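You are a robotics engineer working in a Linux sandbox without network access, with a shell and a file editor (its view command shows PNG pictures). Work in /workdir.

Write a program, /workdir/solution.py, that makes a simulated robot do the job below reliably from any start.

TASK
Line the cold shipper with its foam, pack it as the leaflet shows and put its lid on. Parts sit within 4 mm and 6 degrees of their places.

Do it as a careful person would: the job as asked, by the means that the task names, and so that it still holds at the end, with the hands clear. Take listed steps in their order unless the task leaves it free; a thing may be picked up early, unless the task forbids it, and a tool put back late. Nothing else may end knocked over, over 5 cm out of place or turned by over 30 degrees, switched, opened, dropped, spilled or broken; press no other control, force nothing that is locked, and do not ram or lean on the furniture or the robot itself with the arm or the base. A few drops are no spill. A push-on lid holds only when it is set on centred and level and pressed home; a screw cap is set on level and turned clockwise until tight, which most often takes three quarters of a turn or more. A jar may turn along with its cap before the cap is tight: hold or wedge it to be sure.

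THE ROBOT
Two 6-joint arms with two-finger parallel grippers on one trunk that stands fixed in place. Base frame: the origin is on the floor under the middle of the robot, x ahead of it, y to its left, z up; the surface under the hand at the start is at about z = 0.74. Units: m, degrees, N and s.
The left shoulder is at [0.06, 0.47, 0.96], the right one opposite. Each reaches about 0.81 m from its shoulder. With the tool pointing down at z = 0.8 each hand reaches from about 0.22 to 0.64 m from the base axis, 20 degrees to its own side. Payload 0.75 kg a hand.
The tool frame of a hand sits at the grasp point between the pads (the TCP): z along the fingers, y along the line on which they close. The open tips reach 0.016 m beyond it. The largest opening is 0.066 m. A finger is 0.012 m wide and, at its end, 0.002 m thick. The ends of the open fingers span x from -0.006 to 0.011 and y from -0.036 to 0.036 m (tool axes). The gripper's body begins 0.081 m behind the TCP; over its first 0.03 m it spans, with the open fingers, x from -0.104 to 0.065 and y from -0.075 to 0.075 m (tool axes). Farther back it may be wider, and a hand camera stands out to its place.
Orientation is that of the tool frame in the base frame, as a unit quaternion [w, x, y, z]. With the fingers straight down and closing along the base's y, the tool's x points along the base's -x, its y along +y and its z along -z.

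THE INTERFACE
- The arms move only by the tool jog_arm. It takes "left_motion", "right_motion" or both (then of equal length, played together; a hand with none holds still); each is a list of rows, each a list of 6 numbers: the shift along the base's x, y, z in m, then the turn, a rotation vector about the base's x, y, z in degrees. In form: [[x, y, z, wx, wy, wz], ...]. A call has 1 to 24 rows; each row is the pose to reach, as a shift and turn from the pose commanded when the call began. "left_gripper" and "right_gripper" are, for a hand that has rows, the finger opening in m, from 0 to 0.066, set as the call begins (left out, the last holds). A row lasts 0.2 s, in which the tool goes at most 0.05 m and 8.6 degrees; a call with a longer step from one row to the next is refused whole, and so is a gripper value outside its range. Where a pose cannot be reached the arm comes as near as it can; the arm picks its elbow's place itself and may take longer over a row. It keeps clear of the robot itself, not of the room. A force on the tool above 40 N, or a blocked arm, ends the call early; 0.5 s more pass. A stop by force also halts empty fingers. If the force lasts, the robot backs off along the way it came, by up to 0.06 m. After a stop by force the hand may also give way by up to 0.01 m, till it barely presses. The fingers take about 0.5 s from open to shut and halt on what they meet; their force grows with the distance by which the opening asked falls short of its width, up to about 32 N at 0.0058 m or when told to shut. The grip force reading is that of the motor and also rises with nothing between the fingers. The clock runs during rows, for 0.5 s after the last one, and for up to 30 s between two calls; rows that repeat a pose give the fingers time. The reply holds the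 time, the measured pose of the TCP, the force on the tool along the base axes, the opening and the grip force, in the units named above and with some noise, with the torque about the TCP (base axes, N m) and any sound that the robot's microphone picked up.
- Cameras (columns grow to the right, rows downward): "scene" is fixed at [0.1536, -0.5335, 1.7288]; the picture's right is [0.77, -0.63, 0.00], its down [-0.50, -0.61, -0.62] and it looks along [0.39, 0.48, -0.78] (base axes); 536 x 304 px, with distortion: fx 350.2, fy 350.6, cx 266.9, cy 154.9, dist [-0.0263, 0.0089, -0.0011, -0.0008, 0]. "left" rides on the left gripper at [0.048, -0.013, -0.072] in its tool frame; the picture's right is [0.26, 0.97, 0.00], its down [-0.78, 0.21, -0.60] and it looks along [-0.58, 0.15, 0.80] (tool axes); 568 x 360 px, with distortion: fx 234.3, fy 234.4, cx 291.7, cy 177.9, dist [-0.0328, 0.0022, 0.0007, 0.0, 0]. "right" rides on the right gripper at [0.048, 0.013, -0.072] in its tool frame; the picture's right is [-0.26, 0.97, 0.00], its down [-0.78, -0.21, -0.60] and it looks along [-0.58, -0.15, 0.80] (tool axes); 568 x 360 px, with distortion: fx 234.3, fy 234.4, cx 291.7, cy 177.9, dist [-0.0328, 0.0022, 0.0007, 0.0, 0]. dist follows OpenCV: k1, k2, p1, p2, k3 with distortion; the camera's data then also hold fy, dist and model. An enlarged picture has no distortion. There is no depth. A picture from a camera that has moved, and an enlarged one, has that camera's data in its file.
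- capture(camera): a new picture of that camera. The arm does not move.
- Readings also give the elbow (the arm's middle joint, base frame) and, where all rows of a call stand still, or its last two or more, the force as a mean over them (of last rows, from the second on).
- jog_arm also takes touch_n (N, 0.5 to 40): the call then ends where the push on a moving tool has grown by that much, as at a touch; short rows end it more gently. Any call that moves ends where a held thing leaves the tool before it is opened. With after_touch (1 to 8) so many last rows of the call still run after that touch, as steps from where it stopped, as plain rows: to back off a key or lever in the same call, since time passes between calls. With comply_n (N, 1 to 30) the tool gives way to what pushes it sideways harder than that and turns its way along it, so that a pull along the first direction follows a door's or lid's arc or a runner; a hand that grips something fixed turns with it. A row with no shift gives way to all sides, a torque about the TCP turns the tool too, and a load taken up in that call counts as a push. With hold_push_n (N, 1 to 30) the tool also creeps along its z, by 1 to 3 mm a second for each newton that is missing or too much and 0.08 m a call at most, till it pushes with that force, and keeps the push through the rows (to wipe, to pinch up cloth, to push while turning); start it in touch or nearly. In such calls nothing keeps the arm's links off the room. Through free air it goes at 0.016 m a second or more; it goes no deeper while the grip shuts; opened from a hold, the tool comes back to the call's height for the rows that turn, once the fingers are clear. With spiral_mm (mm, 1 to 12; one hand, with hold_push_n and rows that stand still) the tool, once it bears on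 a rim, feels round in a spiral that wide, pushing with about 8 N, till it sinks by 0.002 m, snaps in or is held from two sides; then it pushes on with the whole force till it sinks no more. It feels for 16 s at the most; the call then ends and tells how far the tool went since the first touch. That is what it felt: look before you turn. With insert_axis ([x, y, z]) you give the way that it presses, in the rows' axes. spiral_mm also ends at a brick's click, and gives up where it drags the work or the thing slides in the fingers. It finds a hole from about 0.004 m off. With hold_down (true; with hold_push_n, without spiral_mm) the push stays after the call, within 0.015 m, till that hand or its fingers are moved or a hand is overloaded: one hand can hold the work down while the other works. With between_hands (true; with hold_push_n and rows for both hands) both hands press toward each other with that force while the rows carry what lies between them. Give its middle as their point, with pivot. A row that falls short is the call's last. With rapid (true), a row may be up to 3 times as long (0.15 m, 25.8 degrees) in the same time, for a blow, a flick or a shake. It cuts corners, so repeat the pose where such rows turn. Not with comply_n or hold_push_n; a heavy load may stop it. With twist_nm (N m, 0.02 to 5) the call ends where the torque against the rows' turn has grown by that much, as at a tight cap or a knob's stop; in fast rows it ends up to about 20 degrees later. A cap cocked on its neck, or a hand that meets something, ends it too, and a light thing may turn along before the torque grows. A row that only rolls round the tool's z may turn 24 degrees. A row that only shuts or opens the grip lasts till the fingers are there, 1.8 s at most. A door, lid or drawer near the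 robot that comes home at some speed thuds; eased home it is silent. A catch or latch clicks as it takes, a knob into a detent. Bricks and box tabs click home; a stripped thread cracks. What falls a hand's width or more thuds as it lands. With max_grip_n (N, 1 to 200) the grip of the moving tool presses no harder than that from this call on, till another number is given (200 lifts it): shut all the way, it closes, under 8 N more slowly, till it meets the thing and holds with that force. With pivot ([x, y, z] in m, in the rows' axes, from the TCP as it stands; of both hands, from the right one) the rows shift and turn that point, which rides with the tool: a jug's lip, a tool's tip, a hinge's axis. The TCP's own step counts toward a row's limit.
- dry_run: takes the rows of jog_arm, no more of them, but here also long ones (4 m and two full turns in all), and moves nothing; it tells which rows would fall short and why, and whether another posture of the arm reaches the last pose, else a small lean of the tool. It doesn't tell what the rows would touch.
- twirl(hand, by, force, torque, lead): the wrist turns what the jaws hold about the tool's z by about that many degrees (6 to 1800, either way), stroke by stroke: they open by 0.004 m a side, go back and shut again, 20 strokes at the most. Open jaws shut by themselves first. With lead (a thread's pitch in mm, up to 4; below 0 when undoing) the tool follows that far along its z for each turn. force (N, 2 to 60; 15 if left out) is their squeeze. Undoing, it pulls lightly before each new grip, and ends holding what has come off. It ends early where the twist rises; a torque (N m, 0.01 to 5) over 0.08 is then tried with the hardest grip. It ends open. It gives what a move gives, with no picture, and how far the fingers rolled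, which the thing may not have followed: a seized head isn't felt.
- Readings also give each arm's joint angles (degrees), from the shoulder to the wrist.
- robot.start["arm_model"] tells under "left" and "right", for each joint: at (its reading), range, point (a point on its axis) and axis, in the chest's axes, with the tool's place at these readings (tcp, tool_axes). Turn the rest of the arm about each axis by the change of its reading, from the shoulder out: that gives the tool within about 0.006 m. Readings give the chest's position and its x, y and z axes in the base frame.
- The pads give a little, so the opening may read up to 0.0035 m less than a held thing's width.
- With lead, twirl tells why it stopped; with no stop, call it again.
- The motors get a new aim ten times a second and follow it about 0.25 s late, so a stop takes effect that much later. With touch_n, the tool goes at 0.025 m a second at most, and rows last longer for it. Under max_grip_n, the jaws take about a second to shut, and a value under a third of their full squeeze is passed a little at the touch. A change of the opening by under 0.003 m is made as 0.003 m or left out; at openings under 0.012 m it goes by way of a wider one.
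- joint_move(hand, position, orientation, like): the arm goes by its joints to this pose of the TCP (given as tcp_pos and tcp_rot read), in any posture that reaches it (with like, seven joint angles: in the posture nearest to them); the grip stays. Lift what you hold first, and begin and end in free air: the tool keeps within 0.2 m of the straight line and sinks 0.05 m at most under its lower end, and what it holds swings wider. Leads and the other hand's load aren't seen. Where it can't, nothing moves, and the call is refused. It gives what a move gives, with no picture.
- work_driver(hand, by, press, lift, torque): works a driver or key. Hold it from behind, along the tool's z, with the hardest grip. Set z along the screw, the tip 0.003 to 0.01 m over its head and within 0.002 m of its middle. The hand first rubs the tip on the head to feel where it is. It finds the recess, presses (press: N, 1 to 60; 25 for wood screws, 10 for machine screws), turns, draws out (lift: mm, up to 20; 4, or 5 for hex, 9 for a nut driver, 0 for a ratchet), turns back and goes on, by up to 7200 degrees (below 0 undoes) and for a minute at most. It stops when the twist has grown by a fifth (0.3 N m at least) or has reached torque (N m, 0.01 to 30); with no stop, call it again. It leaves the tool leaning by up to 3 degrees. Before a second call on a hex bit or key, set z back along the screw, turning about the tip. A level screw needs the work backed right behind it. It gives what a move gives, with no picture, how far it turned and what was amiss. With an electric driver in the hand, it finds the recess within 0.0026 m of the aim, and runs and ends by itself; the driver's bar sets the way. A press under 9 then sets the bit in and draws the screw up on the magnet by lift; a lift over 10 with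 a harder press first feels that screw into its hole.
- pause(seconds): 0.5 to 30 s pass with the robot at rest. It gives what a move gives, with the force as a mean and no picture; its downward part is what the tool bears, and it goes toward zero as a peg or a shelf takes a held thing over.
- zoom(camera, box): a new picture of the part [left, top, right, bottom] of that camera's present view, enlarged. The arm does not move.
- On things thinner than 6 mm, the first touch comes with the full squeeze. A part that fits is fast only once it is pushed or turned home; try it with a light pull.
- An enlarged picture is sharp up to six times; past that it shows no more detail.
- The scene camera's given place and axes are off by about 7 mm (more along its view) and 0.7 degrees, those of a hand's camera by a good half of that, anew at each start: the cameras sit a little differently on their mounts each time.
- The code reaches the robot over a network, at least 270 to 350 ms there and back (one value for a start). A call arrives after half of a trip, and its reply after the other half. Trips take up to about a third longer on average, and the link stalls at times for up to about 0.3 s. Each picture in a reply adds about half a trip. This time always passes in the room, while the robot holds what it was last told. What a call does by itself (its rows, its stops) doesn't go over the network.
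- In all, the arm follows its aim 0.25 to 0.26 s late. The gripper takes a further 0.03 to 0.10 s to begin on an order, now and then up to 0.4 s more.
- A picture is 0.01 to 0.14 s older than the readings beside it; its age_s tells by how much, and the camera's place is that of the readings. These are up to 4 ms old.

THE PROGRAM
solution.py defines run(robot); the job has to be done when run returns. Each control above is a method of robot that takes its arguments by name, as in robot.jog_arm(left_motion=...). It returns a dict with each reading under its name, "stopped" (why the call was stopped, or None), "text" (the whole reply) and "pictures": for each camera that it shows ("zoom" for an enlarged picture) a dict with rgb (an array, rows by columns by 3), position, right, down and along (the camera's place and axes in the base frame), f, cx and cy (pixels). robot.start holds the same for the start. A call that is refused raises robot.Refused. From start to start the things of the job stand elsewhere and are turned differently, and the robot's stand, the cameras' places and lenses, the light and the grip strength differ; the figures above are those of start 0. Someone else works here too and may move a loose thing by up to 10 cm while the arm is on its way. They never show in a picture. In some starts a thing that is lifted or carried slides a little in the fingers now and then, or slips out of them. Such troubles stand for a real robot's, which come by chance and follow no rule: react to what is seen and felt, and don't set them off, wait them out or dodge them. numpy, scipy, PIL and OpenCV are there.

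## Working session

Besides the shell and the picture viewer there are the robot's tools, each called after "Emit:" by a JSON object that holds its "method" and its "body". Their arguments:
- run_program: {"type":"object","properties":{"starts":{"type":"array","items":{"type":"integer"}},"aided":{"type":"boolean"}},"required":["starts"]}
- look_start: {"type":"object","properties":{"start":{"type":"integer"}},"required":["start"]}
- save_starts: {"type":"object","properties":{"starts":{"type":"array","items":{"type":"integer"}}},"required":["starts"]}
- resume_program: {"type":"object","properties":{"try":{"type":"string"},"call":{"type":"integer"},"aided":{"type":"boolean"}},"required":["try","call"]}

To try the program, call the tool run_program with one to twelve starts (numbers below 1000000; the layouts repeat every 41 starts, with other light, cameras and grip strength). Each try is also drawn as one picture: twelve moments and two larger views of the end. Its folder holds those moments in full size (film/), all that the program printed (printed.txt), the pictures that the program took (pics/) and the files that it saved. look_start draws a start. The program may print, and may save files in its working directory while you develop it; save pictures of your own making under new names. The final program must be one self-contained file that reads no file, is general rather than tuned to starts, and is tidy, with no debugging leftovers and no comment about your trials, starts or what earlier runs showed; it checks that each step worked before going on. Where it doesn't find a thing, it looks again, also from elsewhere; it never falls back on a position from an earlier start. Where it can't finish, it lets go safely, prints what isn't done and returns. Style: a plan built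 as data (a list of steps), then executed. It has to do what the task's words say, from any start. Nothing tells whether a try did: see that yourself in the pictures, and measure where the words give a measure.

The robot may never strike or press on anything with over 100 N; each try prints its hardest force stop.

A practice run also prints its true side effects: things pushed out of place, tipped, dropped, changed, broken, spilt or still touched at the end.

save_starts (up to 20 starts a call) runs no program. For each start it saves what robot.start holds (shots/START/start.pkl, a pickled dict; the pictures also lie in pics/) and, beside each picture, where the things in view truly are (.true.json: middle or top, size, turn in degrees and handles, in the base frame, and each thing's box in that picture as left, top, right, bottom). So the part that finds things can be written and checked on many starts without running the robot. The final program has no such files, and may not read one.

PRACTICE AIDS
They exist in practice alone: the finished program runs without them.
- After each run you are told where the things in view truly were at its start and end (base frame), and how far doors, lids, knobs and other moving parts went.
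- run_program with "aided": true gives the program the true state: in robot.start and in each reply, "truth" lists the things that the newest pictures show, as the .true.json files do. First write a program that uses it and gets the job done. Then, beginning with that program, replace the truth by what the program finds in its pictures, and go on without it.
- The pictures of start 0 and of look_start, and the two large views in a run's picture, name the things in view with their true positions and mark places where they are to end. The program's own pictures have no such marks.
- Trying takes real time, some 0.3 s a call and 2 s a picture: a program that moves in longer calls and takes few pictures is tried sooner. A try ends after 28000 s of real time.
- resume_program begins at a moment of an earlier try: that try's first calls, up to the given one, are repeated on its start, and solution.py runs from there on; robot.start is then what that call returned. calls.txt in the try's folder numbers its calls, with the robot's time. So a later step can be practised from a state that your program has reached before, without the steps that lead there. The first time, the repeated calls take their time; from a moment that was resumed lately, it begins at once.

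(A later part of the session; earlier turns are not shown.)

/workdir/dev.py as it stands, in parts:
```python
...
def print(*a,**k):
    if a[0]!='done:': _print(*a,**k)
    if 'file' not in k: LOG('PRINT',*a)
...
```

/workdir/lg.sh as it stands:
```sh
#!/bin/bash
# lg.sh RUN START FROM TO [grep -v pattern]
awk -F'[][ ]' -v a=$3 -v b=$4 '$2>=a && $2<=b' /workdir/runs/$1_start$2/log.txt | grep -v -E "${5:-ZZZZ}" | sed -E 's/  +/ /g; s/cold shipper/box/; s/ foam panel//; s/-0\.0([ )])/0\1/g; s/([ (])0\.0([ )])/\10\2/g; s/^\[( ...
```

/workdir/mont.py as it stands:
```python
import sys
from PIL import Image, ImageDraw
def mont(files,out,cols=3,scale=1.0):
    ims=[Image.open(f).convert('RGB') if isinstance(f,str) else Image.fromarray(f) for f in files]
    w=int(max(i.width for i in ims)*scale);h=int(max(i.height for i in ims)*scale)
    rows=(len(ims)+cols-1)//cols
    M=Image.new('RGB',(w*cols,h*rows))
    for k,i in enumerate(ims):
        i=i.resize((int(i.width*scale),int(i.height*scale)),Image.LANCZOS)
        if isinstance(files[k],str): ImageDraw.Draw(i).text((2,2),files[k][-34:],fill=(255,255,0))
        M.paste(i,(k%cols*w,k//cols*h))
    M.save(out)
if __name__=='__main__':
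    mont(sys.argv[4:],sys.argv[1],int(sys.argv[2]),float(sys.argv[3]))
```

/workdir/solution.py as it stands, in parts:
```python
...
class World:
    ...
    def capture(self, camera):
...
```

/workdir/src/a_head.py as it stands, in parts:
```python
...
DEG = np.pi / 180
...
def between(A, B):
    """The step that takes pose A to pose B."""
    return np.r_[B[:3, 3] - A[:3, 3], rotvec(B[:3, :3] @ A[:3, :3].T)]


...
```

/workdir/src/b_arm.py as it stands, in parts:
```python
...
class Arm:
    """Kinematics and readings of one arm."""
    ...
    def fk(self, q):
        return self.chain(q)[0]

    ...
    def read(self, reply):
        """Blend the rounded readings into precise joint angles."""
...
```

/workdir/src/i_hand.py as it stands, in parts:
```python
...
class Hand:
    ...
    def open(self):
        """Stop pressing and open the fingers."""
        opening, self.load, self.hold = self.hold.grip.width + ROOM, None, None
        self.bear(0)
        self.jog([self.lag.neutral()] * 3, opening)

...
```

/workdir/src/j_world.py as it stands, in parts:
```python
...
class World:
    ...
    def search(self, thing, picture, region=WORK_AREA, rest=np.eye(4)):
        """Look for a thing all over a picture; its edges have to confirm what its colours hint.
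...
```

```bash
cd /workdir && ./lg.sh 017 5 272 330 "mem|BAD|fit (rack|pesto|shipper|box)" | cut -c1-140| head -60
```

```text
272 fit ice brick [l106] q0.97 w0.94 s38 z1.1 d(0.8 0.6 0 0 0 -0.1) err(-3.4 -0.4 0.5) yaw -0.9 tilt 0.0/0
274 glide l (380 -79 857) by (0 0 25) miss (-0.9 -0.3 -0.4 0 0.1 0) F (1 -2 -6) w15.8
275 glide l (381 -79 969) by (0 0 111) miss (-4.9 -1.5 2.3 0 0.1 -0.3) F (4 -4 0) w15.8
276 glide l (416 42 968) by (30 119 1) miss (0.9 1.2 0.5 0.1 0 -0.1) F (9 -10 -0) w15.8
277 glide r (290 -230 1000) by (-80 159 -1) miss (0.8 -0.1 1.0 0.2 0 -0.1) F (-3 -5 -3) w65.9
280 fit box [l107, s108, r109] q0.90 w0.85 s66 z2.6 d(-0.4 0 0.0 0 0 0.0) err(-1.8 -1.5 0) yaw -0.4 tilt 0.0/0
280 fit ice brick [l107, s108, r109] q0.97 w0.96 s111 z2.0 d(-0.3 -0.2 0.7 0 0.3 0.1) err(-2.0 -0.7 0) yaw -1.0 tilt 0.7/0
280 REL est(79.1 -0.6 179.0) yaw 0.4 tilt 0.7 true(80.0 -0.8 179.0) yaw 1 tilt 0
281 glide l (416 43 952) by (1 2 -15) miss (-1.3 -1.0 -2.9 0 0.2 0.3) F (-0 -1 2) w15.8
284 fit box [l110, s111, r112] q0.88 w0.82 s66 z2.1 d(0 0.2 0 0 0 0) err(-1.4 -1.6 0) yaw -0.4 tilt 0.0/0
284 fit ice brick [l110, s111, r112] q0.97 w0.95 s108 z1.1 d(-0.2 0 -0.2 0.1 0.2 0.2) err(-1.7 -1.1 -0.4) yaw -0.4 tilt 0.3/0
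284 REL est(75.6 1.7 166.6) yaw 0 tilt 0.3 true(76.1 1.3 167.0) yaw 0 tilt 0
285 glide l (416 43 949) by (-1 -1 -6) miss (-0.2 -1.4 -1.0 -0.1 0 0.2) F (-1 1 0) w15.8
286 glide l (416 43 949) by (-0 -1 -1) miss (0.1 -1.0 0.3 -0.3 -0.2 -0.2) F (-7 8 -2) w15.8
287 glide l (416 43 949) by (0 -1 0) miss (0.1 -0.1 -1.3 -0.1 -0.3 -0.2) F (-7 8 -3) w15.8
288 glide l (416 43 929) by (0 -0 -21) miss (0.5 0.3 -2.1 0.2 -0.2 0.1) F (-0 -1 2) w15.8
289 glide l (416 39 866) by (1 -3 -65) miss (-0.4 -0.1 -2.0 0.2 0 0.2) F (1 -1 2) w15.8
291 fit box [l113, r114] q0.82 w0.78 s40 z1.5 d(-0.1 0.1 0 0 0 0.0) err(-1.3 -1.5 0) yaw -0.4 tilt 0.0/0
291 fit ice brick [l113, r114] q0.90 w0.89 s63 z2.0 d(0.8 0.1 -0.1 0.2 -0.5 0.2) err(-1.2 -1.5 -0.9) yaw -0.5 tilt 0.5/0
291 REL est(80.1 0.8 80.1) yaw -0.1 tilt 0.5 true(80.1 0.2 81.0) yaw 0 tilt 0
292 glide l (416 40 863) by (0 0 -5) miss (0.1 1.0 -0.4 0 0.2 0.3) F (1 -1 1) w15.8
293 glide l (416 40 849) by (0 1 -14) miss (-0.4 0.4 -1.8 0.2 0.1 0.1) F (1 -1 2) w15.8
294 glide l (416 40 847) by (-0 0 -4) miss (-0.2 0 -0.7 0 -0.1 -0.1) F (-2 1 1) w15.8
295 push 2 () (-0.2 -0.5 0.1 0 0.2 0.1) F (-8 8 1) weight 1.4
297 glide l (417 39 896) by (0 0 47) miss (-0.7 0.3 0.2 0.1 0.2 -0.1) F (0 -1 -5) w42.8
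299 fit box [l115, r116] q0.90 w0.88 s49 z1.1 d(0.2 0.1 0 0 0 -0.1) err(-1.1 -1.7 0) yaw -0.5 tilt 0.0/0
299 PLACED ice brick est(79.9 0 59.9) yaw 0.5 tilt 0.1 true(80.1 0.2 60.0) yaw 0 tilt 0
299 GRASP ice brick right (0.460 -0.172 0.804) head 14 lean 0 w22
300 glide r (460 -172 885) by (171 57 -114) miss (0.7 1.0 0 -0.1 -0.2 -0.2) F (-8 -6 -0) w65.9
302 fit ice brick [r117, l118] q0.98 w0.98 s76 z1.8 d(0 0.3 0 0 0.0 0.2) err(-3.8 -1.5 0.5) yaw -1.0 tilt 0.0/0
303 glide r (460 -172 860) by (-0 2 -24) miss (-0.6 0.3 0.2 0 -0.4 0.3) F (2 0 3) w48.0
304 glide r (460 -172 850) by (-1 0 -10) miss (0.7 -0.6 -0.5 -0.3 0 0.1) F (2 1 3) w48.0
305 glide r (460 -172 804) by (1 -1 -46) miss (0.5 -0.2 1.1 -0.1 -0.2 0.2) F (-1 -0 2) w48.0
306 fit ice brick [r119] q0.98 w0.97 s37 z0.4 d(0.1 -0.3 0 0.0 0 0.1) err(-3.7 -1.7 0.5) yaw -0.9 tilt 0.0/0
308 glide r (460 -172 828) by (0 0 25) miss (0 -1.1 -1.5 0.2 -0.1 -0.2) F (-0 -0 -7) w21.3
309 glide l (250 190 1000) by (-168 151 104) miss (-1.1 0.4 0.1 0.1 0 0.2) F (5 -5 1) w65.8
310 glide r (460 -171 937) by (0 0 108) miss (1.3 0.2 0.2 -0.1 0 0) F (0 1 -7) w21.3
311 glide r (381 -79 937) by (-78 92 0) miss (-1.1 2.8 -0.1 0 0.1 0) F (-7 -10 -3) w21.3
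312 glide r (381 -79 823) by (-1 3 -114) miss (-1.0 -0.4 -0.3 -0.3 0.2 0.3) F (1 1 2) w21.3
313 fit ice brick [r120] q0.94 w0.91 s35 z3.1 d(-2.3 0.3 -3.5 0.6 1.5 0.1) err(-2.9 -1.2 0.2) yaw -0.2 tilt 1.5/1
313 REL est(197.9 -39.0 61.2) yaw 28.2 tilt 1.5 true(197.8 -38.9 61.0) yaw 28 tilt 1
314 glide r (382 -79 802) by (-1 0 -21) miss (-0.6 -1.9 -3.3 -0.2 -0.1 -0.1) F (3 2 8) w21.3
316 glide r (382 -77 871) by (0 0 63) miss (0.5 -0.5 0.3 -0.3 0.2 -0.2) F (-1 0 -5) w48.3
318 fit ice brick [r121, l122] q0.99 w0.98 s74 z1.0 d(-0.4 0.3 0 0.0 0 0.1) err(-3.0 -0.8 0.5) yaw -0.8 tilt 0.0/0
318 GRASP ice brick left (0.380 -0.077 0.833) head -75 lean 20 w17
319 glide r (382 -76 891) by (0 0 21) miss (0.7 0.6 0.5 0 0.1 0) F (-0 -0 -5) w48.3
320 glide r (370 -350 1000) by (-11 -273 110) miss (-1.1 0 -0.9 -0.3 0.1 0.2) F (-1 2 -6) w65.9
321 glide l (380 -77 893) by (129 -266 -107) miss (0.7 -0.8 0.8 -0.3 -0.2 -0.1) F (-9 13 -1) w65.8
322 glide l (380 -77 888) by (1 -1 -4) miss (0.6 -1.2 3.7 -0.2 -0.1 0.2) F (2 -5 2) w65.8
325 fit ice brick [l123, s124, r125] q0.97 w0.96 s112 z2.8 d(0.6 0.1 0 0 0 -0.2) err(-2.5 -0.4 0.5) yaw -1.0 tilt 0.0/0
326 glide l (380 -77 863) by (1 1 -22) miss (-1.0 -0.4 -1.7 0.3 0.2 0.1) F (1 -1 3) w42.8
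327 glide l (380 -77 853) by (-1 -0 -12) miss (-0.1 -1.4 0.1 -0.1 -0.3 -0.1) F (-3 3 2) w42.8
328 glide l (380 -77 833) by (-0 -1 -20) miss (-1.3 -0.1 -1.7 -0.2 0.2 0.2) F (-0 2 2) w42.8
329 fit ice brick [l126] q0.98 w0.98 s40 z1.0 d(0.7 -0.2 0 0.0 0 -0.2) err(-1.8 -0.2 0.5) yaw -1.2 tilt 0.0/0
```

```bash
cd /workdir && ./lg.sh 017 5 330 372 "mem|fit (rack|pesto|shipper)" | cut -c1-135| head -60
```

```text
331 glide l (381 -77 860) by (0 0 25) miss (-0.4 1.0 0.7 -0.3 -0.1 0.1) F (1 -1 -7) w15.7
332 glide l (382 -78 969) by (0 0 110) miss (-0.2 -1.2 -2.4 0.2 0.2 -0.2) F (-10 14 -5) w15.7
334 glide l (412 196 969) by (30 273 -3) miss (0.2 2.8 -1.2 0.3 0.4 0.3) F (9 -9 0) w15.7
335 glide r (290 -70 1000) by (-81 279 -1) miss (1.2 1.9 1.9 0.5 -0.3 -0.1) F (-4 -9 -4) w65.9
338 fit box [l127, s128, r129] q0.83 w0.79 s69 z3.6 d(0.4 0.9 0 0 0 0.1) err(-0.2 -1.8 0) yaw -0.4 tilt 0.0/0
338 fit ice brick [l127, s128, r129] q0.95 w0.94 s88 z5.6 d(0.2 0.6 0.6 0 -0.1 -0.1) err(0 -3.0 -0.4) yaw -0.6 tilt 1.2/1
338 REL est(-78.1 -1.3 179.6) yaw -0.2 tilt 1.2 true(-78.1 -1.3 180.0) yaw 0 tilt 1
339 glide l (413 195 953) by (1 -1 -16) miss (0.7 1.3 0 0.3 -0.2 0.1) F (-0 -0 2) w15.7
342 fit box [l130, s131, r132] q0.84 w0.77 s68 z2.0 d(-0.2 0 0 0.0 0 0.0) err(-0.6 -2.7 0) yaw -0.4 tilt 0.0/0
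342 fit ice brick [l130, s131, r132] q0.97 w0.95 s88 z1.9 d(-0.1 0 0.1 0 0.1 0.2) err(0 -2.8 -0.3) yaw -0.1 tilt 0.6/0
342 REL est(-75.9 -0.3 163.7) yaw 0.3 tilt 0.6 true(-76.1 -0.3 164.0) yaw 0 tilt 0
343 glide l (413 195 950) by (0 1 -3) miss (1.1 0.9 -0.1 0.2 -0.3 -0.2) F (1 -1 2) w15.7
344 glide l (413 195 950) by (1 1 -0) miss (1.5 0.9 1.8 0.2 -0.3 -0.1) F (3 -3 2) w15.7
345 glide l (413 195 950) by (1 1 2) miss (1.1 0.3 1.6 0 -0.3 0) F (3 -3 -4) w15.7
346 glide l (413 195 950) by (1 0 2) miss (0.8 0.7 -1.7 0.4 0.1 0.1) F (4 -5 -4) w15.7
347 glide l (413 195 930) by (1 1 -22) miss (0.2 0.5 -0.4 0.1 0 0.0) F (1 -1 2) w15.7
348 glide l (413 198 867) by (0 3 -63) miss (-0.8 0.8 -1.8 0.1 0.1 0.1) F (1 -1 2) w15.7
351 fit box [l133, s134, r135] q0.85 w0.82 s74 z2.5 d(-0.1 0.1 0 0 0 0.0) err(-0.5 -2.7 0) yaw -0.4 tilt 0.0/0
351 fit ice brick [l133, s134, r135] q0.91 w0.86 s68 z2.5 d(0.1 0.4 -0.2 0.4 -0.1 -0.2) err(0 -4.5 -1.1) yaw -0.6 tilt 1.1/0
351 REL est(-79.3 0.9 78.9) yaw -0.2 tilt 1.1 true(-81.0 0.8 80.0) yaw 0 tilt 0
352 glide l (413 197 864) by (-1 0 -4) miss (0.6 0.2 -1.5 0.1 -0.1 -0.2) F (-4 5 -0) w15.7
353 glide l (413 197 850) by (1 0 -16) miss (-0.2 0.4 -6.6 -0.1 0.1 0) F (-2 2 8) w15.8
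354 push 4 0.002 (0.5 0.2 -0.1 0 0 0.1) F (5 -2 -2) weight 2.2
355 glide l (413 197 850) by (-1 0 -6) miss (-1.2 0.4 -5.1 0 0.4 -0.2) F (-4 5 9) w15.8
356 push 4 0.0035 (0.7 -0.5 0.2 -0.1 0 -0.2) F (7 -6 0) weight 2.2
357 glide l (413 197 850) by (-2 1 -5) miss (-2.0 1.0 -4.9 0.2 0.5 0) F (2 -2 9) w15.8
358 glide l (413 197 848) by (-2 1 -7) miss (-2.0 1.1 -6.6 0.2 0.5 0) F (1 -0 8) w15.8
359 push 2 () (0.3 -0.3 1.5 0 0.1 -0.4) F (0 -1 -3) weight 2.2
361 glide l (415 196 896) by (0 0 40) miss (0.9 -1.0 1.5 -0.2 0.2 -0.1) F (0 -1 -4) w42.8
364 fit box [l136, s137, r138] q0.74 w0.68 s68 z2.7 d(2.0 0.2 0 0.0 0 0.1) err(-0.4 -1.9 0) yaw -0.3 tilt 0.0/0
364 fit box [l136, s137, r138] q0.73 w0.67 s67 z2.3 d(2.1 0.2 0 0 0 0.1) err(-0.4 -1.9 0) yaw -0.3 tilt 0.0/0
364 PLACED ice brick est(-78.9 1.8 66.5) yaw -0.7 tilt 0.9 true(-50.0 0.7 43.0) yaw 0 tilt 71
364 GRASP ice brick left (0.414 0.193 0.855) head -89 lean 1 w17
366 glide l (414 193 908) by (-1 -6 12) miss (0.5 -4.2 -1.0 0.5 -0.6 0.1) F (-6 6 -1) w65.8
369 fit box [l139, s140, r141] q0.80 w0.76 s75 z3.6 d(-0.8 0.3 0 0 0 0) err(-0.1 -1.0 0) yaw -0.3 tilt 0.0/0
369 fit box [l139, s140, r141] q0.80 w0.75 s75 z3.6 d(-0.8 0.3 0 0 0 0) err(-0.1 -1.0 0) yaw -0.3 tilt 0.0/0
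370 glide l (414 193 883) by (1 -3 -24) miss (-0.8 -0.4 0.1 0 0 0) F (1 -0 3) w42.8
371 glide l (414 193 873) by (-1 -0 -10) miss (-0.5 -0.2 0.4 0 0.1 0.1) F (1 0 3) w42.8
372 glide l (414 193 855) by (-1 -0 -18) miss (0 0.6 0.7 0 0 0) F (0 0 3) w42.8
```

```bash
cd /workdir && cat > a_mem.py <<'EOF'
import glob,re,sys,numpy as np,collections
D=collections.defaultdict(list)
for f in sorted(glob.glob(f'runs/{sys.argv[1]}_*/log.txt')):
    L=open(f).read().split('\n')
    for i,l in enumerate(L):
        if 'PLACED' in l:
            m=next(x for x in L[i::-1] if ' mem ' in x); ms=re.findall(r'(\w+):(\d+)/(\d+)',m); name=l.split('PLACED ')[1][:2]; lid='lid' in l
            for k,q,n in ms: D[(k,lid)].append((int(q),int(n),f.split('/')[1][9:]+'@'+l.split()[0][1:]))
for k,v in D.items():
    v=[x for x in v if x[1]>=25]
    if v: print(k,len(v),'median %d n %d'%(np.median([x[0] for x in v]),np.median([x[1] for x in v])),sorted(v)[:4])
EOF
python3 a_mem.py 017; cat > a_rel.py <<'EOF'
import glob,re,sys,numpy as np,collections
np.set_printoptions(precision=1,suppress=True)
D=collections.defaultdict(list)
for f in sorted(sum((glob.glob(f'runs/{r}_*/log.txt') for r in sys.argv[1:]),[])):
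    name=None
    for l in open(f):
        if 'GRASP' in l: name=re.search(r'GRASP (.*?) (left|right)',l).group(1)
        m=re.search(r'(REL|PLACED).* est\((.*?)\) yaw (\S+) tilt (\S+) true\((.*?)\) yaw (\S+) tilt (\S+)',l)
        if m:
            e=np.array(m.group(2).split(),float)-np.array(m.group(5).split(),float)
            if np.abs(e).max()<25: D[(name,m.group(1))].append((*e,float(m.group(4))-float(m.group(7)),f.split('/')[1][9:]+'@'+l.split()[0][1:]))
for k,v in D.items():
    a=np.array([x[:4] for x in v]); o=np.argsort(-np.linalg.norm(a[:,:3],axis=1))[:3]
    print(k,len(a),'mean',a.mean(0),'sd',a.std(0),'worst',*[f'{a[i]}{v[i][4]}' for i in o])
EOF
python3 a_rel.py 017; grep -c "push 4" runs/017*/log.txt | tr '\n' ' '; grep -c "cannot see" runs/017*/log.txt | cut -d: -f2| tr '\n' ' '
```

```text
('co', False) 84 median 95 n 152 [(75, 167, '1@133'), (80, 206, '1@168'), (82, 61, '0@210'), (83, 166, '1@277')]
('fo', False) 79 median 92 n 143 [(68, 54, '5@364'), (70, 56, '7@360'), (73, 64, '0@268'), (73, 79, '7@280')]
('lo', False) 131 median 97 n 53 [(46, 32, '1@242'), (52, 83, '1@277'), (55, 30, '1@390'), (55, 70, '10@306')]
('sh', False) 41 median 97 n 33 [(13, 29, '7@280'), (36, 28, '28@271'), (69, 30, '7@280'), (80, 41, '15@355')]
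('ic', False) 52 median 95 n 53 [(7, 60, '5@364'), (87, 42, '4@428'), (90, 40, '0@442'), (90, 43, '0@442')]
('pe', False) 21 median 83 n 73 [(65, 62, '10@365'), (69, 75, '0@384'), (72, 64, '15@355'), (74, 65, '1@390')]
('co', True) 12 median 88 n 108 [(86, 123, '7@686'), (86, 128, '7@643'), (87, 108, '7@513'), (87, 109, '7@476')]
('sh', True) 12 median 98 n 230 [(96, 270, '7@476'), (96, 278, '7@442'), (97, 266, '7@513'), (97, 270, '7@551')]
('foam floor pad', 'REL') 20 mean [-0.1 -0.2  0.   0. ] sd [0.5 0.5 0.4 0.3] worst [ 1.2 -0.5 -0.7  0.1]1@51 [-0.6 -1.   0.6 -0.3]28@51 [-1.   0.   0.5 -0.1]7@72
('foam floor pad', 'PLACED') 10 mean [0.  0.3 0.1 0.3] sd [0.4 0.5 0.1 0.1] worst [0.6 0.9 0.2 0.4]11@60 [-0.7  0.8  0.1  0.3]0@62 [0.8 0.6 0.1 0.3]23@46
('long foam panel', 'REL') 61 mean [-0.2  0.2 -0.2  0.1] sd [0.8 0.6 0.6 0.5] worst [ 2.1 -0.1 -1.4 -0.9]0@128 [-1.2  1.4 -1.2  0.9]10@112 [0.1 2.  0.3 0.3]7@136
('long foam panel', 'PLACED') 20 mean [ 0.  -0.2 -0.2  0.4] sd [0.6 0.7 0.5 0.2] worst [ 0.3 -1.8 -0.6  0.5]7@156 [-1.1 -1.   1.1  1.1]23@86 [-1.5  1.   0.3  0.6]7@119
('short foam panel', 'REL') 61 mean [-0.1 -0.4  0.1  0.1] sd [0.6 0.8 0.4 0.5] worst [ 0.1 -2.8  0.8  0.1]23@185 [ 1.9  1.5  0.3 -1.9]7@233 [-1.  -1.9 -0.2 -0.3]28@154
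('short foam panel', 'PLACED') 20 mean [-0.1 -0.4 -0.1  0.7] sd [0.7 0.8 0.6 0.7] worst [-0.2 -2.4  0.1  0. ]23@194 [ 1.  -1.8 -0.1  2.4]10@159 [ 1.8 -0.9 -0.1  2.4]5@174
('ice brick', 'REL') 73 mean [ 0.  -0.3 -0.3  0.2] sd [0.9 0.8 0.5 0.4] worst [-2.4 -2.5  0.6  0.5]5@226 [-1.4 -2.8  0.9 -0.7]0@225 [ 2.8  0.5  0.7 -0.3]4@267
('ice brick', 'PLACED') 19 mean [-0.2 -0.1  0.1  0.3] sd [0.6 0.7 0.4 0.2] worst [-0.2  1.9 -0.4  0.2]10@270 [ 0.9 -1.4  0.3  0.7]7@280 [-1.5 -0.5  0.   0.4]4@253
('pesto jar', 'REL') 51 mean [ 0.  -0.1 -0.6 -0.2] sd [0.8 0.8 0.7 0.5] worst [ 1.3 -0.6 -2.7 -0.2]1@352 [-2.1 -0.9  1.9  0.1]1@293 [2.4 0.4 0.2 0.5]10@321
('pesto jar', 'PLACED') 14 mean [-0.1 -0.  -1.   0.8] sd [0.9 0.5 0.2 0.3] worst [-1.9  0.2 -1.2  1.5]11@409 [-1.4  0.8 -0.9  1. ]10@306 [-0.7 -0.9 -1.2  1.1]11@351
('shipper lid', 'REL') 37 mean [-0.1  0.1  0.3  0.1] sd [0.8 0.6 0.7 0.4] worst [-1.4 -1.1  1.5 -1. ]10@388 [ 1.3  1.1  1.3 -0.9]1@413 [-1.3 -0.7  1.5  0.1]10@383
('shipper lid', 'PLACED') 12 mean [-0.2 -0.1  0.5  0.2] sd [0.9 0.6 0.3 0.2] worst [0.9 1.  1.2 0.7]1@422 [-1.6 -0.4  0.5  0.1]7@442 [-1.  -1.1  0.2  0.1]7@513
runs/017_start0/log.txt:0 runs/017_start1/log.txt:0 runs/017_start10/log.txt:0 runs/017_start11/log.txt:0 runs/017_start15/log.txt:0 runs/017_start23/log.txt:0 runs/017_start28/log.txt:0 runs/017_start4/log.txt:0 runs/017_start5/log.txt:2 runs/017_start7/log.txt:0 0 0 0 0 0 0 0 0 0 0 
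```

```bash
cd /workdir && ./lg.sh 017 10 386 398 "mem|fit|PRINT" | cut -c1-135; ./lg.sh 017 1 413 423 "mem|fit|PRINT" | cut -c1-135;  ./lg.sh 017 15 416 428 "mem|fit|PRINT" | cut -c1-135
```

```text
386 glide r (320 44 885) by (-1 0 -6) miss (-0.3 0.8 -0.5 -0.1 0 -0.1) F (2 3 3) w15.0
388 REL est(0.6 -1.0 119.5) yaw 0.2 tilt 0 true(2.0 0.1 118.0) yaw 1 tilt 1
389 glide r (321 44 882) by (1 1 -3) miss (-0.2 0.8 0.6 0.2 -0.1 -0.1) F (-7 -11 -1) w15.0
390 glide r (321 44 878) by (-0 1 -3) miss (-0.2 0.3 -1.5 -0.2 -0.1 0) F (2 1 4) w15.0
391 glide r (321 44 876) by (-0 0 -3) miss (-1.1 0.2 -2.5 -0.3 0.2 0) F (2 2 4) w15.0
392 push 8 () (-0.1 -1.1 -0.9 -0.2 -0.1 0.1) F (4 8 2) weight 0.5
394 glide r (321 41 924) by (0 0 49) miss (-0.6 -0.2 -0.7 0.1 0.1 0) F (0 0 -4) w42.0
397 PLACED shipper lid est(1.9 2.0 112.9) yaw 0.3 tilt 0.3 true(1.9 3.1 112.0) yaw 1 tilt 0
398 glide r (250 -230 1000) by (-72 -271 76) miss (-0.2 1.3 -0.1 -0.4 0.1 -0.4) F (4 6 2) w65.9
413 REL est(0.3 1.0 119.3) yaw -0.3 tilt 0.1 true(-1.0 -0.1 118.0) yaw 1 tilt 1
414 glide r (317 65 882) by (1 -0 -3) miss (1.3 0.1 0.5 0.1 -0.1 0.3) F (2 3 2) w15.1
415 glide r (317 65 882) by (1 0 1) miss (0.5 -0.4 0.2 0.1 0.1 -0.1) F (-6 -13 -0) w15.1
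416 glide r (317 65 878) by (1 -0 -4) miss (-1.2 -0.9 -2.1 -0.3 0.2 -0.2) F (1 1 4) w15.1
417 glide r (317 65 876) by (-1 -1 -4) miss (-1.5 -1.4 -3.4 -0.4 0.1 0.3) F (0 1 3) w15.1
418 push 8 () (-0.1 -0.1 -0.3 -0.1 0.1 -0.1) F (-0 0 0) weight 0.5
420 glide r (318 66 925) by (0 0 46) miss (-1.3 -0.3 -0.4 -0.3 0.1 -0.2) F (1 1 -4) w42.0
422 PLACED shipper lid est(1.0 -1.0 113.2) yaw -0.3 tilt 0.7 true(0.1 -2.0 112.0) yaw 0 tilt 0
423 glide r (290 -230 1000) by (-29 -296 74) miss (-0.9 0.4 -0.1 -0.3 0.1 0) F (4 7 1) w66.1
416 glide r (358 59 886) by (-0 0 -5) miss (0.1 0.6 -0.4 0.1 0.1 -0.2) F (-1 -2 2) w14.8
418 REL est(0.1 -0.2 119.9) yaw 0.3 tilt 0.2 true(-1.0 -0.3 119.0) yaw 0 tilt 0
419 glide r (358 58 883) by (-0 -0 -4) miss (-0.3 -0.5 -1.2 -0.1 0.2 -0.1) F (3 5 1) w14.8
420 glide r (358 58 879) by (-0 -1 -5) miss (-0.1 -0.4 -0.7 0 0.0 -0.1) F (-2 0 3) w14.8
421 glide r (358 58 877) by (-0 -0 -3) miss (-0.7 -1.0 -1.7 -0.2 0.2 -0.1) F (2 4 4) w14.8
422 push 8 () (-0.1 0.2 -1.5 0 0 0.4) F (-2 -4 7) weight 0.5
424 glide r (358 59 922) by (0 0 49) miss (-1.3 0.6 0 -0.3 0 0.2) F (2 4 -4) w41.8
427 PLACED shipper lid est(1.7 -1.8 112.5) yaw 0.3 tilt 0.3 true(0.6 -1.9 112.0) yaw 0 tilt 0
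428 glide r (290 -230 1000) by (-69 -289 77) miss (-1.4 1.1 -0.5 -0.3 0 -0.2) F (4 6 1) w65.9
```

```bash
cd /workdir && grep -E "^\[(388|396|397|398) .*fit" runs/017_start10/log.txt | cut -c1-100; python3 mont.py m.png 3 0.8 runs/017_start10/v/16[1-6].jpg
```

```text
[388 596]   fit cold shipper ['r162', 'l163'] q0.81 w0.76 s30 z0.6  d(-0.1 0.3 0.0 -0.0 -0.0 0.1)  e
[388 596]   fit shipper lid ['r162', 'l163'] q0.99 w0.98 s74 z2.3  d(0.0 0.1 0.0 0.0 0.0 0.1)  err(1
[397 606]   fit cold shipper ['r164', 's165', 'l166'] q0.98 w0.98 s105 z2.0  d(-0.1 -0.8 -0.0 0.0 0.
```

View /workdir/m.png

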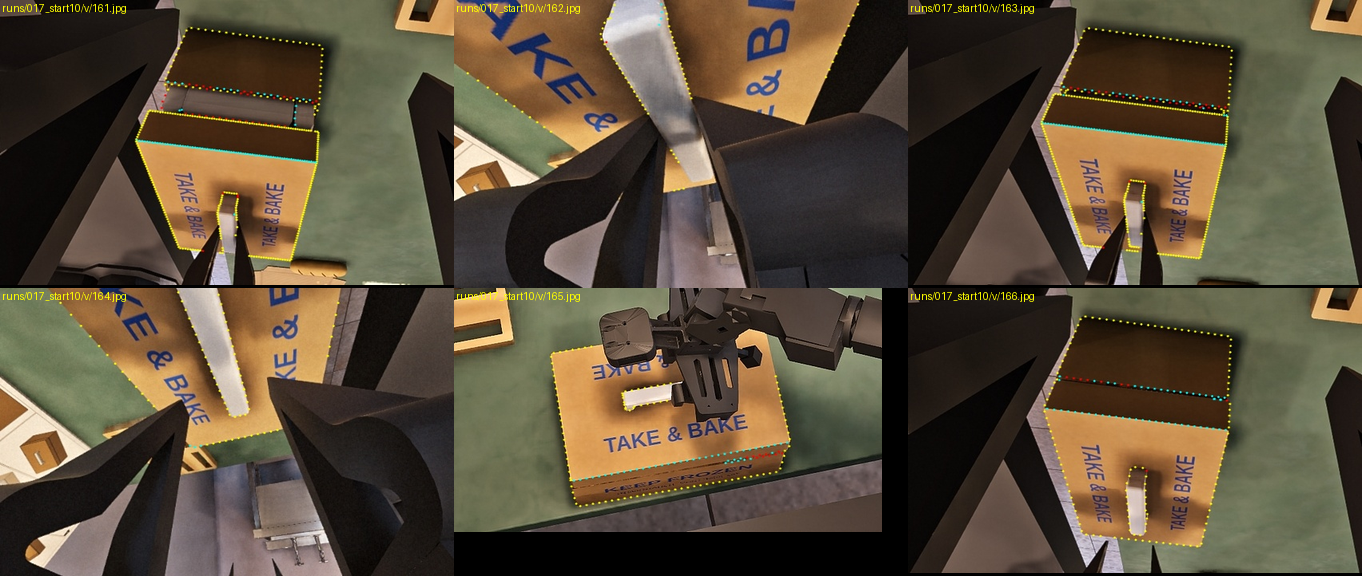

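```bash
cd /workdir && cat > t_press.py <<'EOF'
def run(robot):
    r=robot.start; print(r['right_tcp_pos'], 'arm_model' in r)
    for f in (10,20,29):
        r=robot.jog_arm(right_motion=[[0]*6]*12,hold_push_n=f,insert_axis=[0,0,-1])
        print(f,r['right_tcp_pos'],r['right_wrist_force'],[l[:150] for l in r['text'].split('\n') if not l.startswith(('left','right','chest','clock','stops'))])
        t=robot.capture(camera='left')['truth']; print([(x['name'],x['centre'],x.get('tilt')) for x in t if x['name'] in('shipper lid','cold shipper')])
    r=robot.jog_arm(right_motion=[[0,0,0.005*k,0,0,0] for k in range(1,16)])
    t=robot.capture(camera='left')['truth']; print([(x['name'],x['centre'],x.get('tilt')) for x in t if x['name'] in('shipper lid','cold shipper')],[l[:150] for l in r['text'].split('\n') if not l.startswith(('left','right','chest','clock','stops'))])
    import pickle
    s=pickle.load(open('/workdir/shots/15/start.pkl','rb')); arm=Arm('left',s); arm.read(r)
    T=arm.reading; *xyz,w=Rotation.from_matrix(T[:3,:3]).as_quat().tolist()
    r=robot.joint_move(hand='left',position=T[:3,3].tolist(),orientation=[w,*xyz],like=r['left_joint angles'])
    q0=arm.q
    for name,qs in (('q2',[(a,40,50) for a in (60,64,66,67,68,69,69.7,70.5,72)]),('q3',[(55,a,70) for a in (40,30,26,24,22,20,18,16,14)]),('q5',[(55,50,a) for a in (30,20,15,10,5,0,-10)])):
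        rows=[(between(T,arm.fk(np.r_[q0[0],np.array([a,b,0,c,0])*DEG]))/np.repeat([1,DEG],3)).tolist() for a,b,c in qs]
        print(name,robot.dry_run(left_motion=rows)['text'][:500])
EOF
cat src/a_head.py src/b_arm.py t_press.py > solution.py; sed -n '420,423p' runs/017_start15/calls.txt | cut -c1-100
```

```text
420 682.1 s jog_arm
421 683.3 s jog_arm
422 685.0 s jog_arm
423 686.5 s jog_arm
```

Emit:
{"method": "resume_program", "body": {"try": "017_start15", "call": 421, "aided": true}}

```text
start 15: the program ran to its end; ended at 702 s after 12 calls; force stops 0; side effects: ship lid is still touched; picture: runs/018_start15/film.png
truly, at the start (base frame, m): cold shipper middle [0.513, -0.045, 0.781], turned 12.0 degrees; foam floor pad middle [0.361, 0.342, 0.784], turned -104.0 degrees; long foam panel middle [0.59, 0.33, 0.788], turned -90.0 degrees; short foam panel middle [0.48, 0.394, 0.788], turned -90.0 degrees; ice brick middle [0.31, -0.108, 0.784], turned -93.0 degrees; frozen pesto jar middle [0.314, -0.341, 0.781], turned 55.0 degrees; long foam panel middle [0.535, 0.33, 0.788], turned -90.0 degrees; short foam panel middle [0.48, 0.266, 0.788], turned -90.0 degrees; ice brick middle [0.318, -0.199, 0.784], turned -84.0 degrees; frozen pesto jar middle [0.415, -0.309, 0.781], turned -26.0 degrees; shipper lid middle [0.617, -0.328, 0.768], turned 111.0 degrees
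truly, at the end (base frame, m): cold shipper middle [0.361, 0.062, 0.781], turned 71.0 degrees; long foam panel middle [0.416, 0.041, 0.804], turned -108.0 degrees; long foam panel middle [0.303, 0.079, 0.804], turned -109.0 degrees; short foam panel middle [0.392, 0.16, 0.804], turned -18.0 degrees; shipper lid middle [0.358, 0.057, 0.858], turned -109.0 degrees; cold shipper leaflet middle [0.77, 0.096, 0.873], turned -89.0 degrees
truly, parts that move: brown pizza box lid flap turns from 90 (shut) to 0 (open) degrees: 0 at the start, 0 to 0 on the way, 0 at the end; brown pizza box left lid wing turns from 90 (shut) to 0 (open) degrees: 0 at the start, 0 to 0 on the way, 0 at the end; brown pizza box lid turns from 90 (shut) to 0 (open) degrees: -0 at the start, -0 to -0 on the way, -0 at the end; brown pizza box left back ear turns from 90 (shut) to 0 (open) degrees: 0 at the start, 0 to 0 on the way, 0 at the end; brown pizza box back wall turns from 90 (shut) to 0 (open) degrees: -0 at the start, -0 to -0 on the way, -0 at the end; brown pizza box right lid wing turns from 90 (shut) to 0 (open) degrees: 0 at the start, 0 to 0 on the way, 0 at the end
[0.3533, 0.0689, 0.8787] True
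10 [0.3549, 0.0714, 0.8769] [-0.4, -1.7, 12.2] []
[('cold shipper', [0.36, 0.061, 0.781], 0), ('shipper lid', [0.362, 0.063, 0.85], 0)]
20 [0.3562, 0.074, 0.8757] [-1.4, -3.1, 20.5] []
[('cold shipper', [0.361, 0.063, 0.781], 0), ('shipper lid', [0.364, 0.066, 0.849], 0)]
29 [0.3592, 0.08, 0.8748] [-4.3, -7.7, 29.2] []
[('cold shipper', [0.364, 0.068, 0.781], 0), ('shipper lid', [0.368, 0.072, 0.849], 0)]
[('cold shipper', [0.361, 0.062, 0.781], 0), ('shipper lid', [0.358, 0.057, 0.858], 1)] []
q2 left hand would fall short: row 9 (row 9: joint 2 at its end (1 is at the shoulder); short by 0.009 m and 1.0 degrees; no clear posture reaches the last pose from here; it does with the tool turned by [8.0, -13.0, 3.0] degrees about the base axes)
q3 every row is in reach
q5 every row is in reach
```

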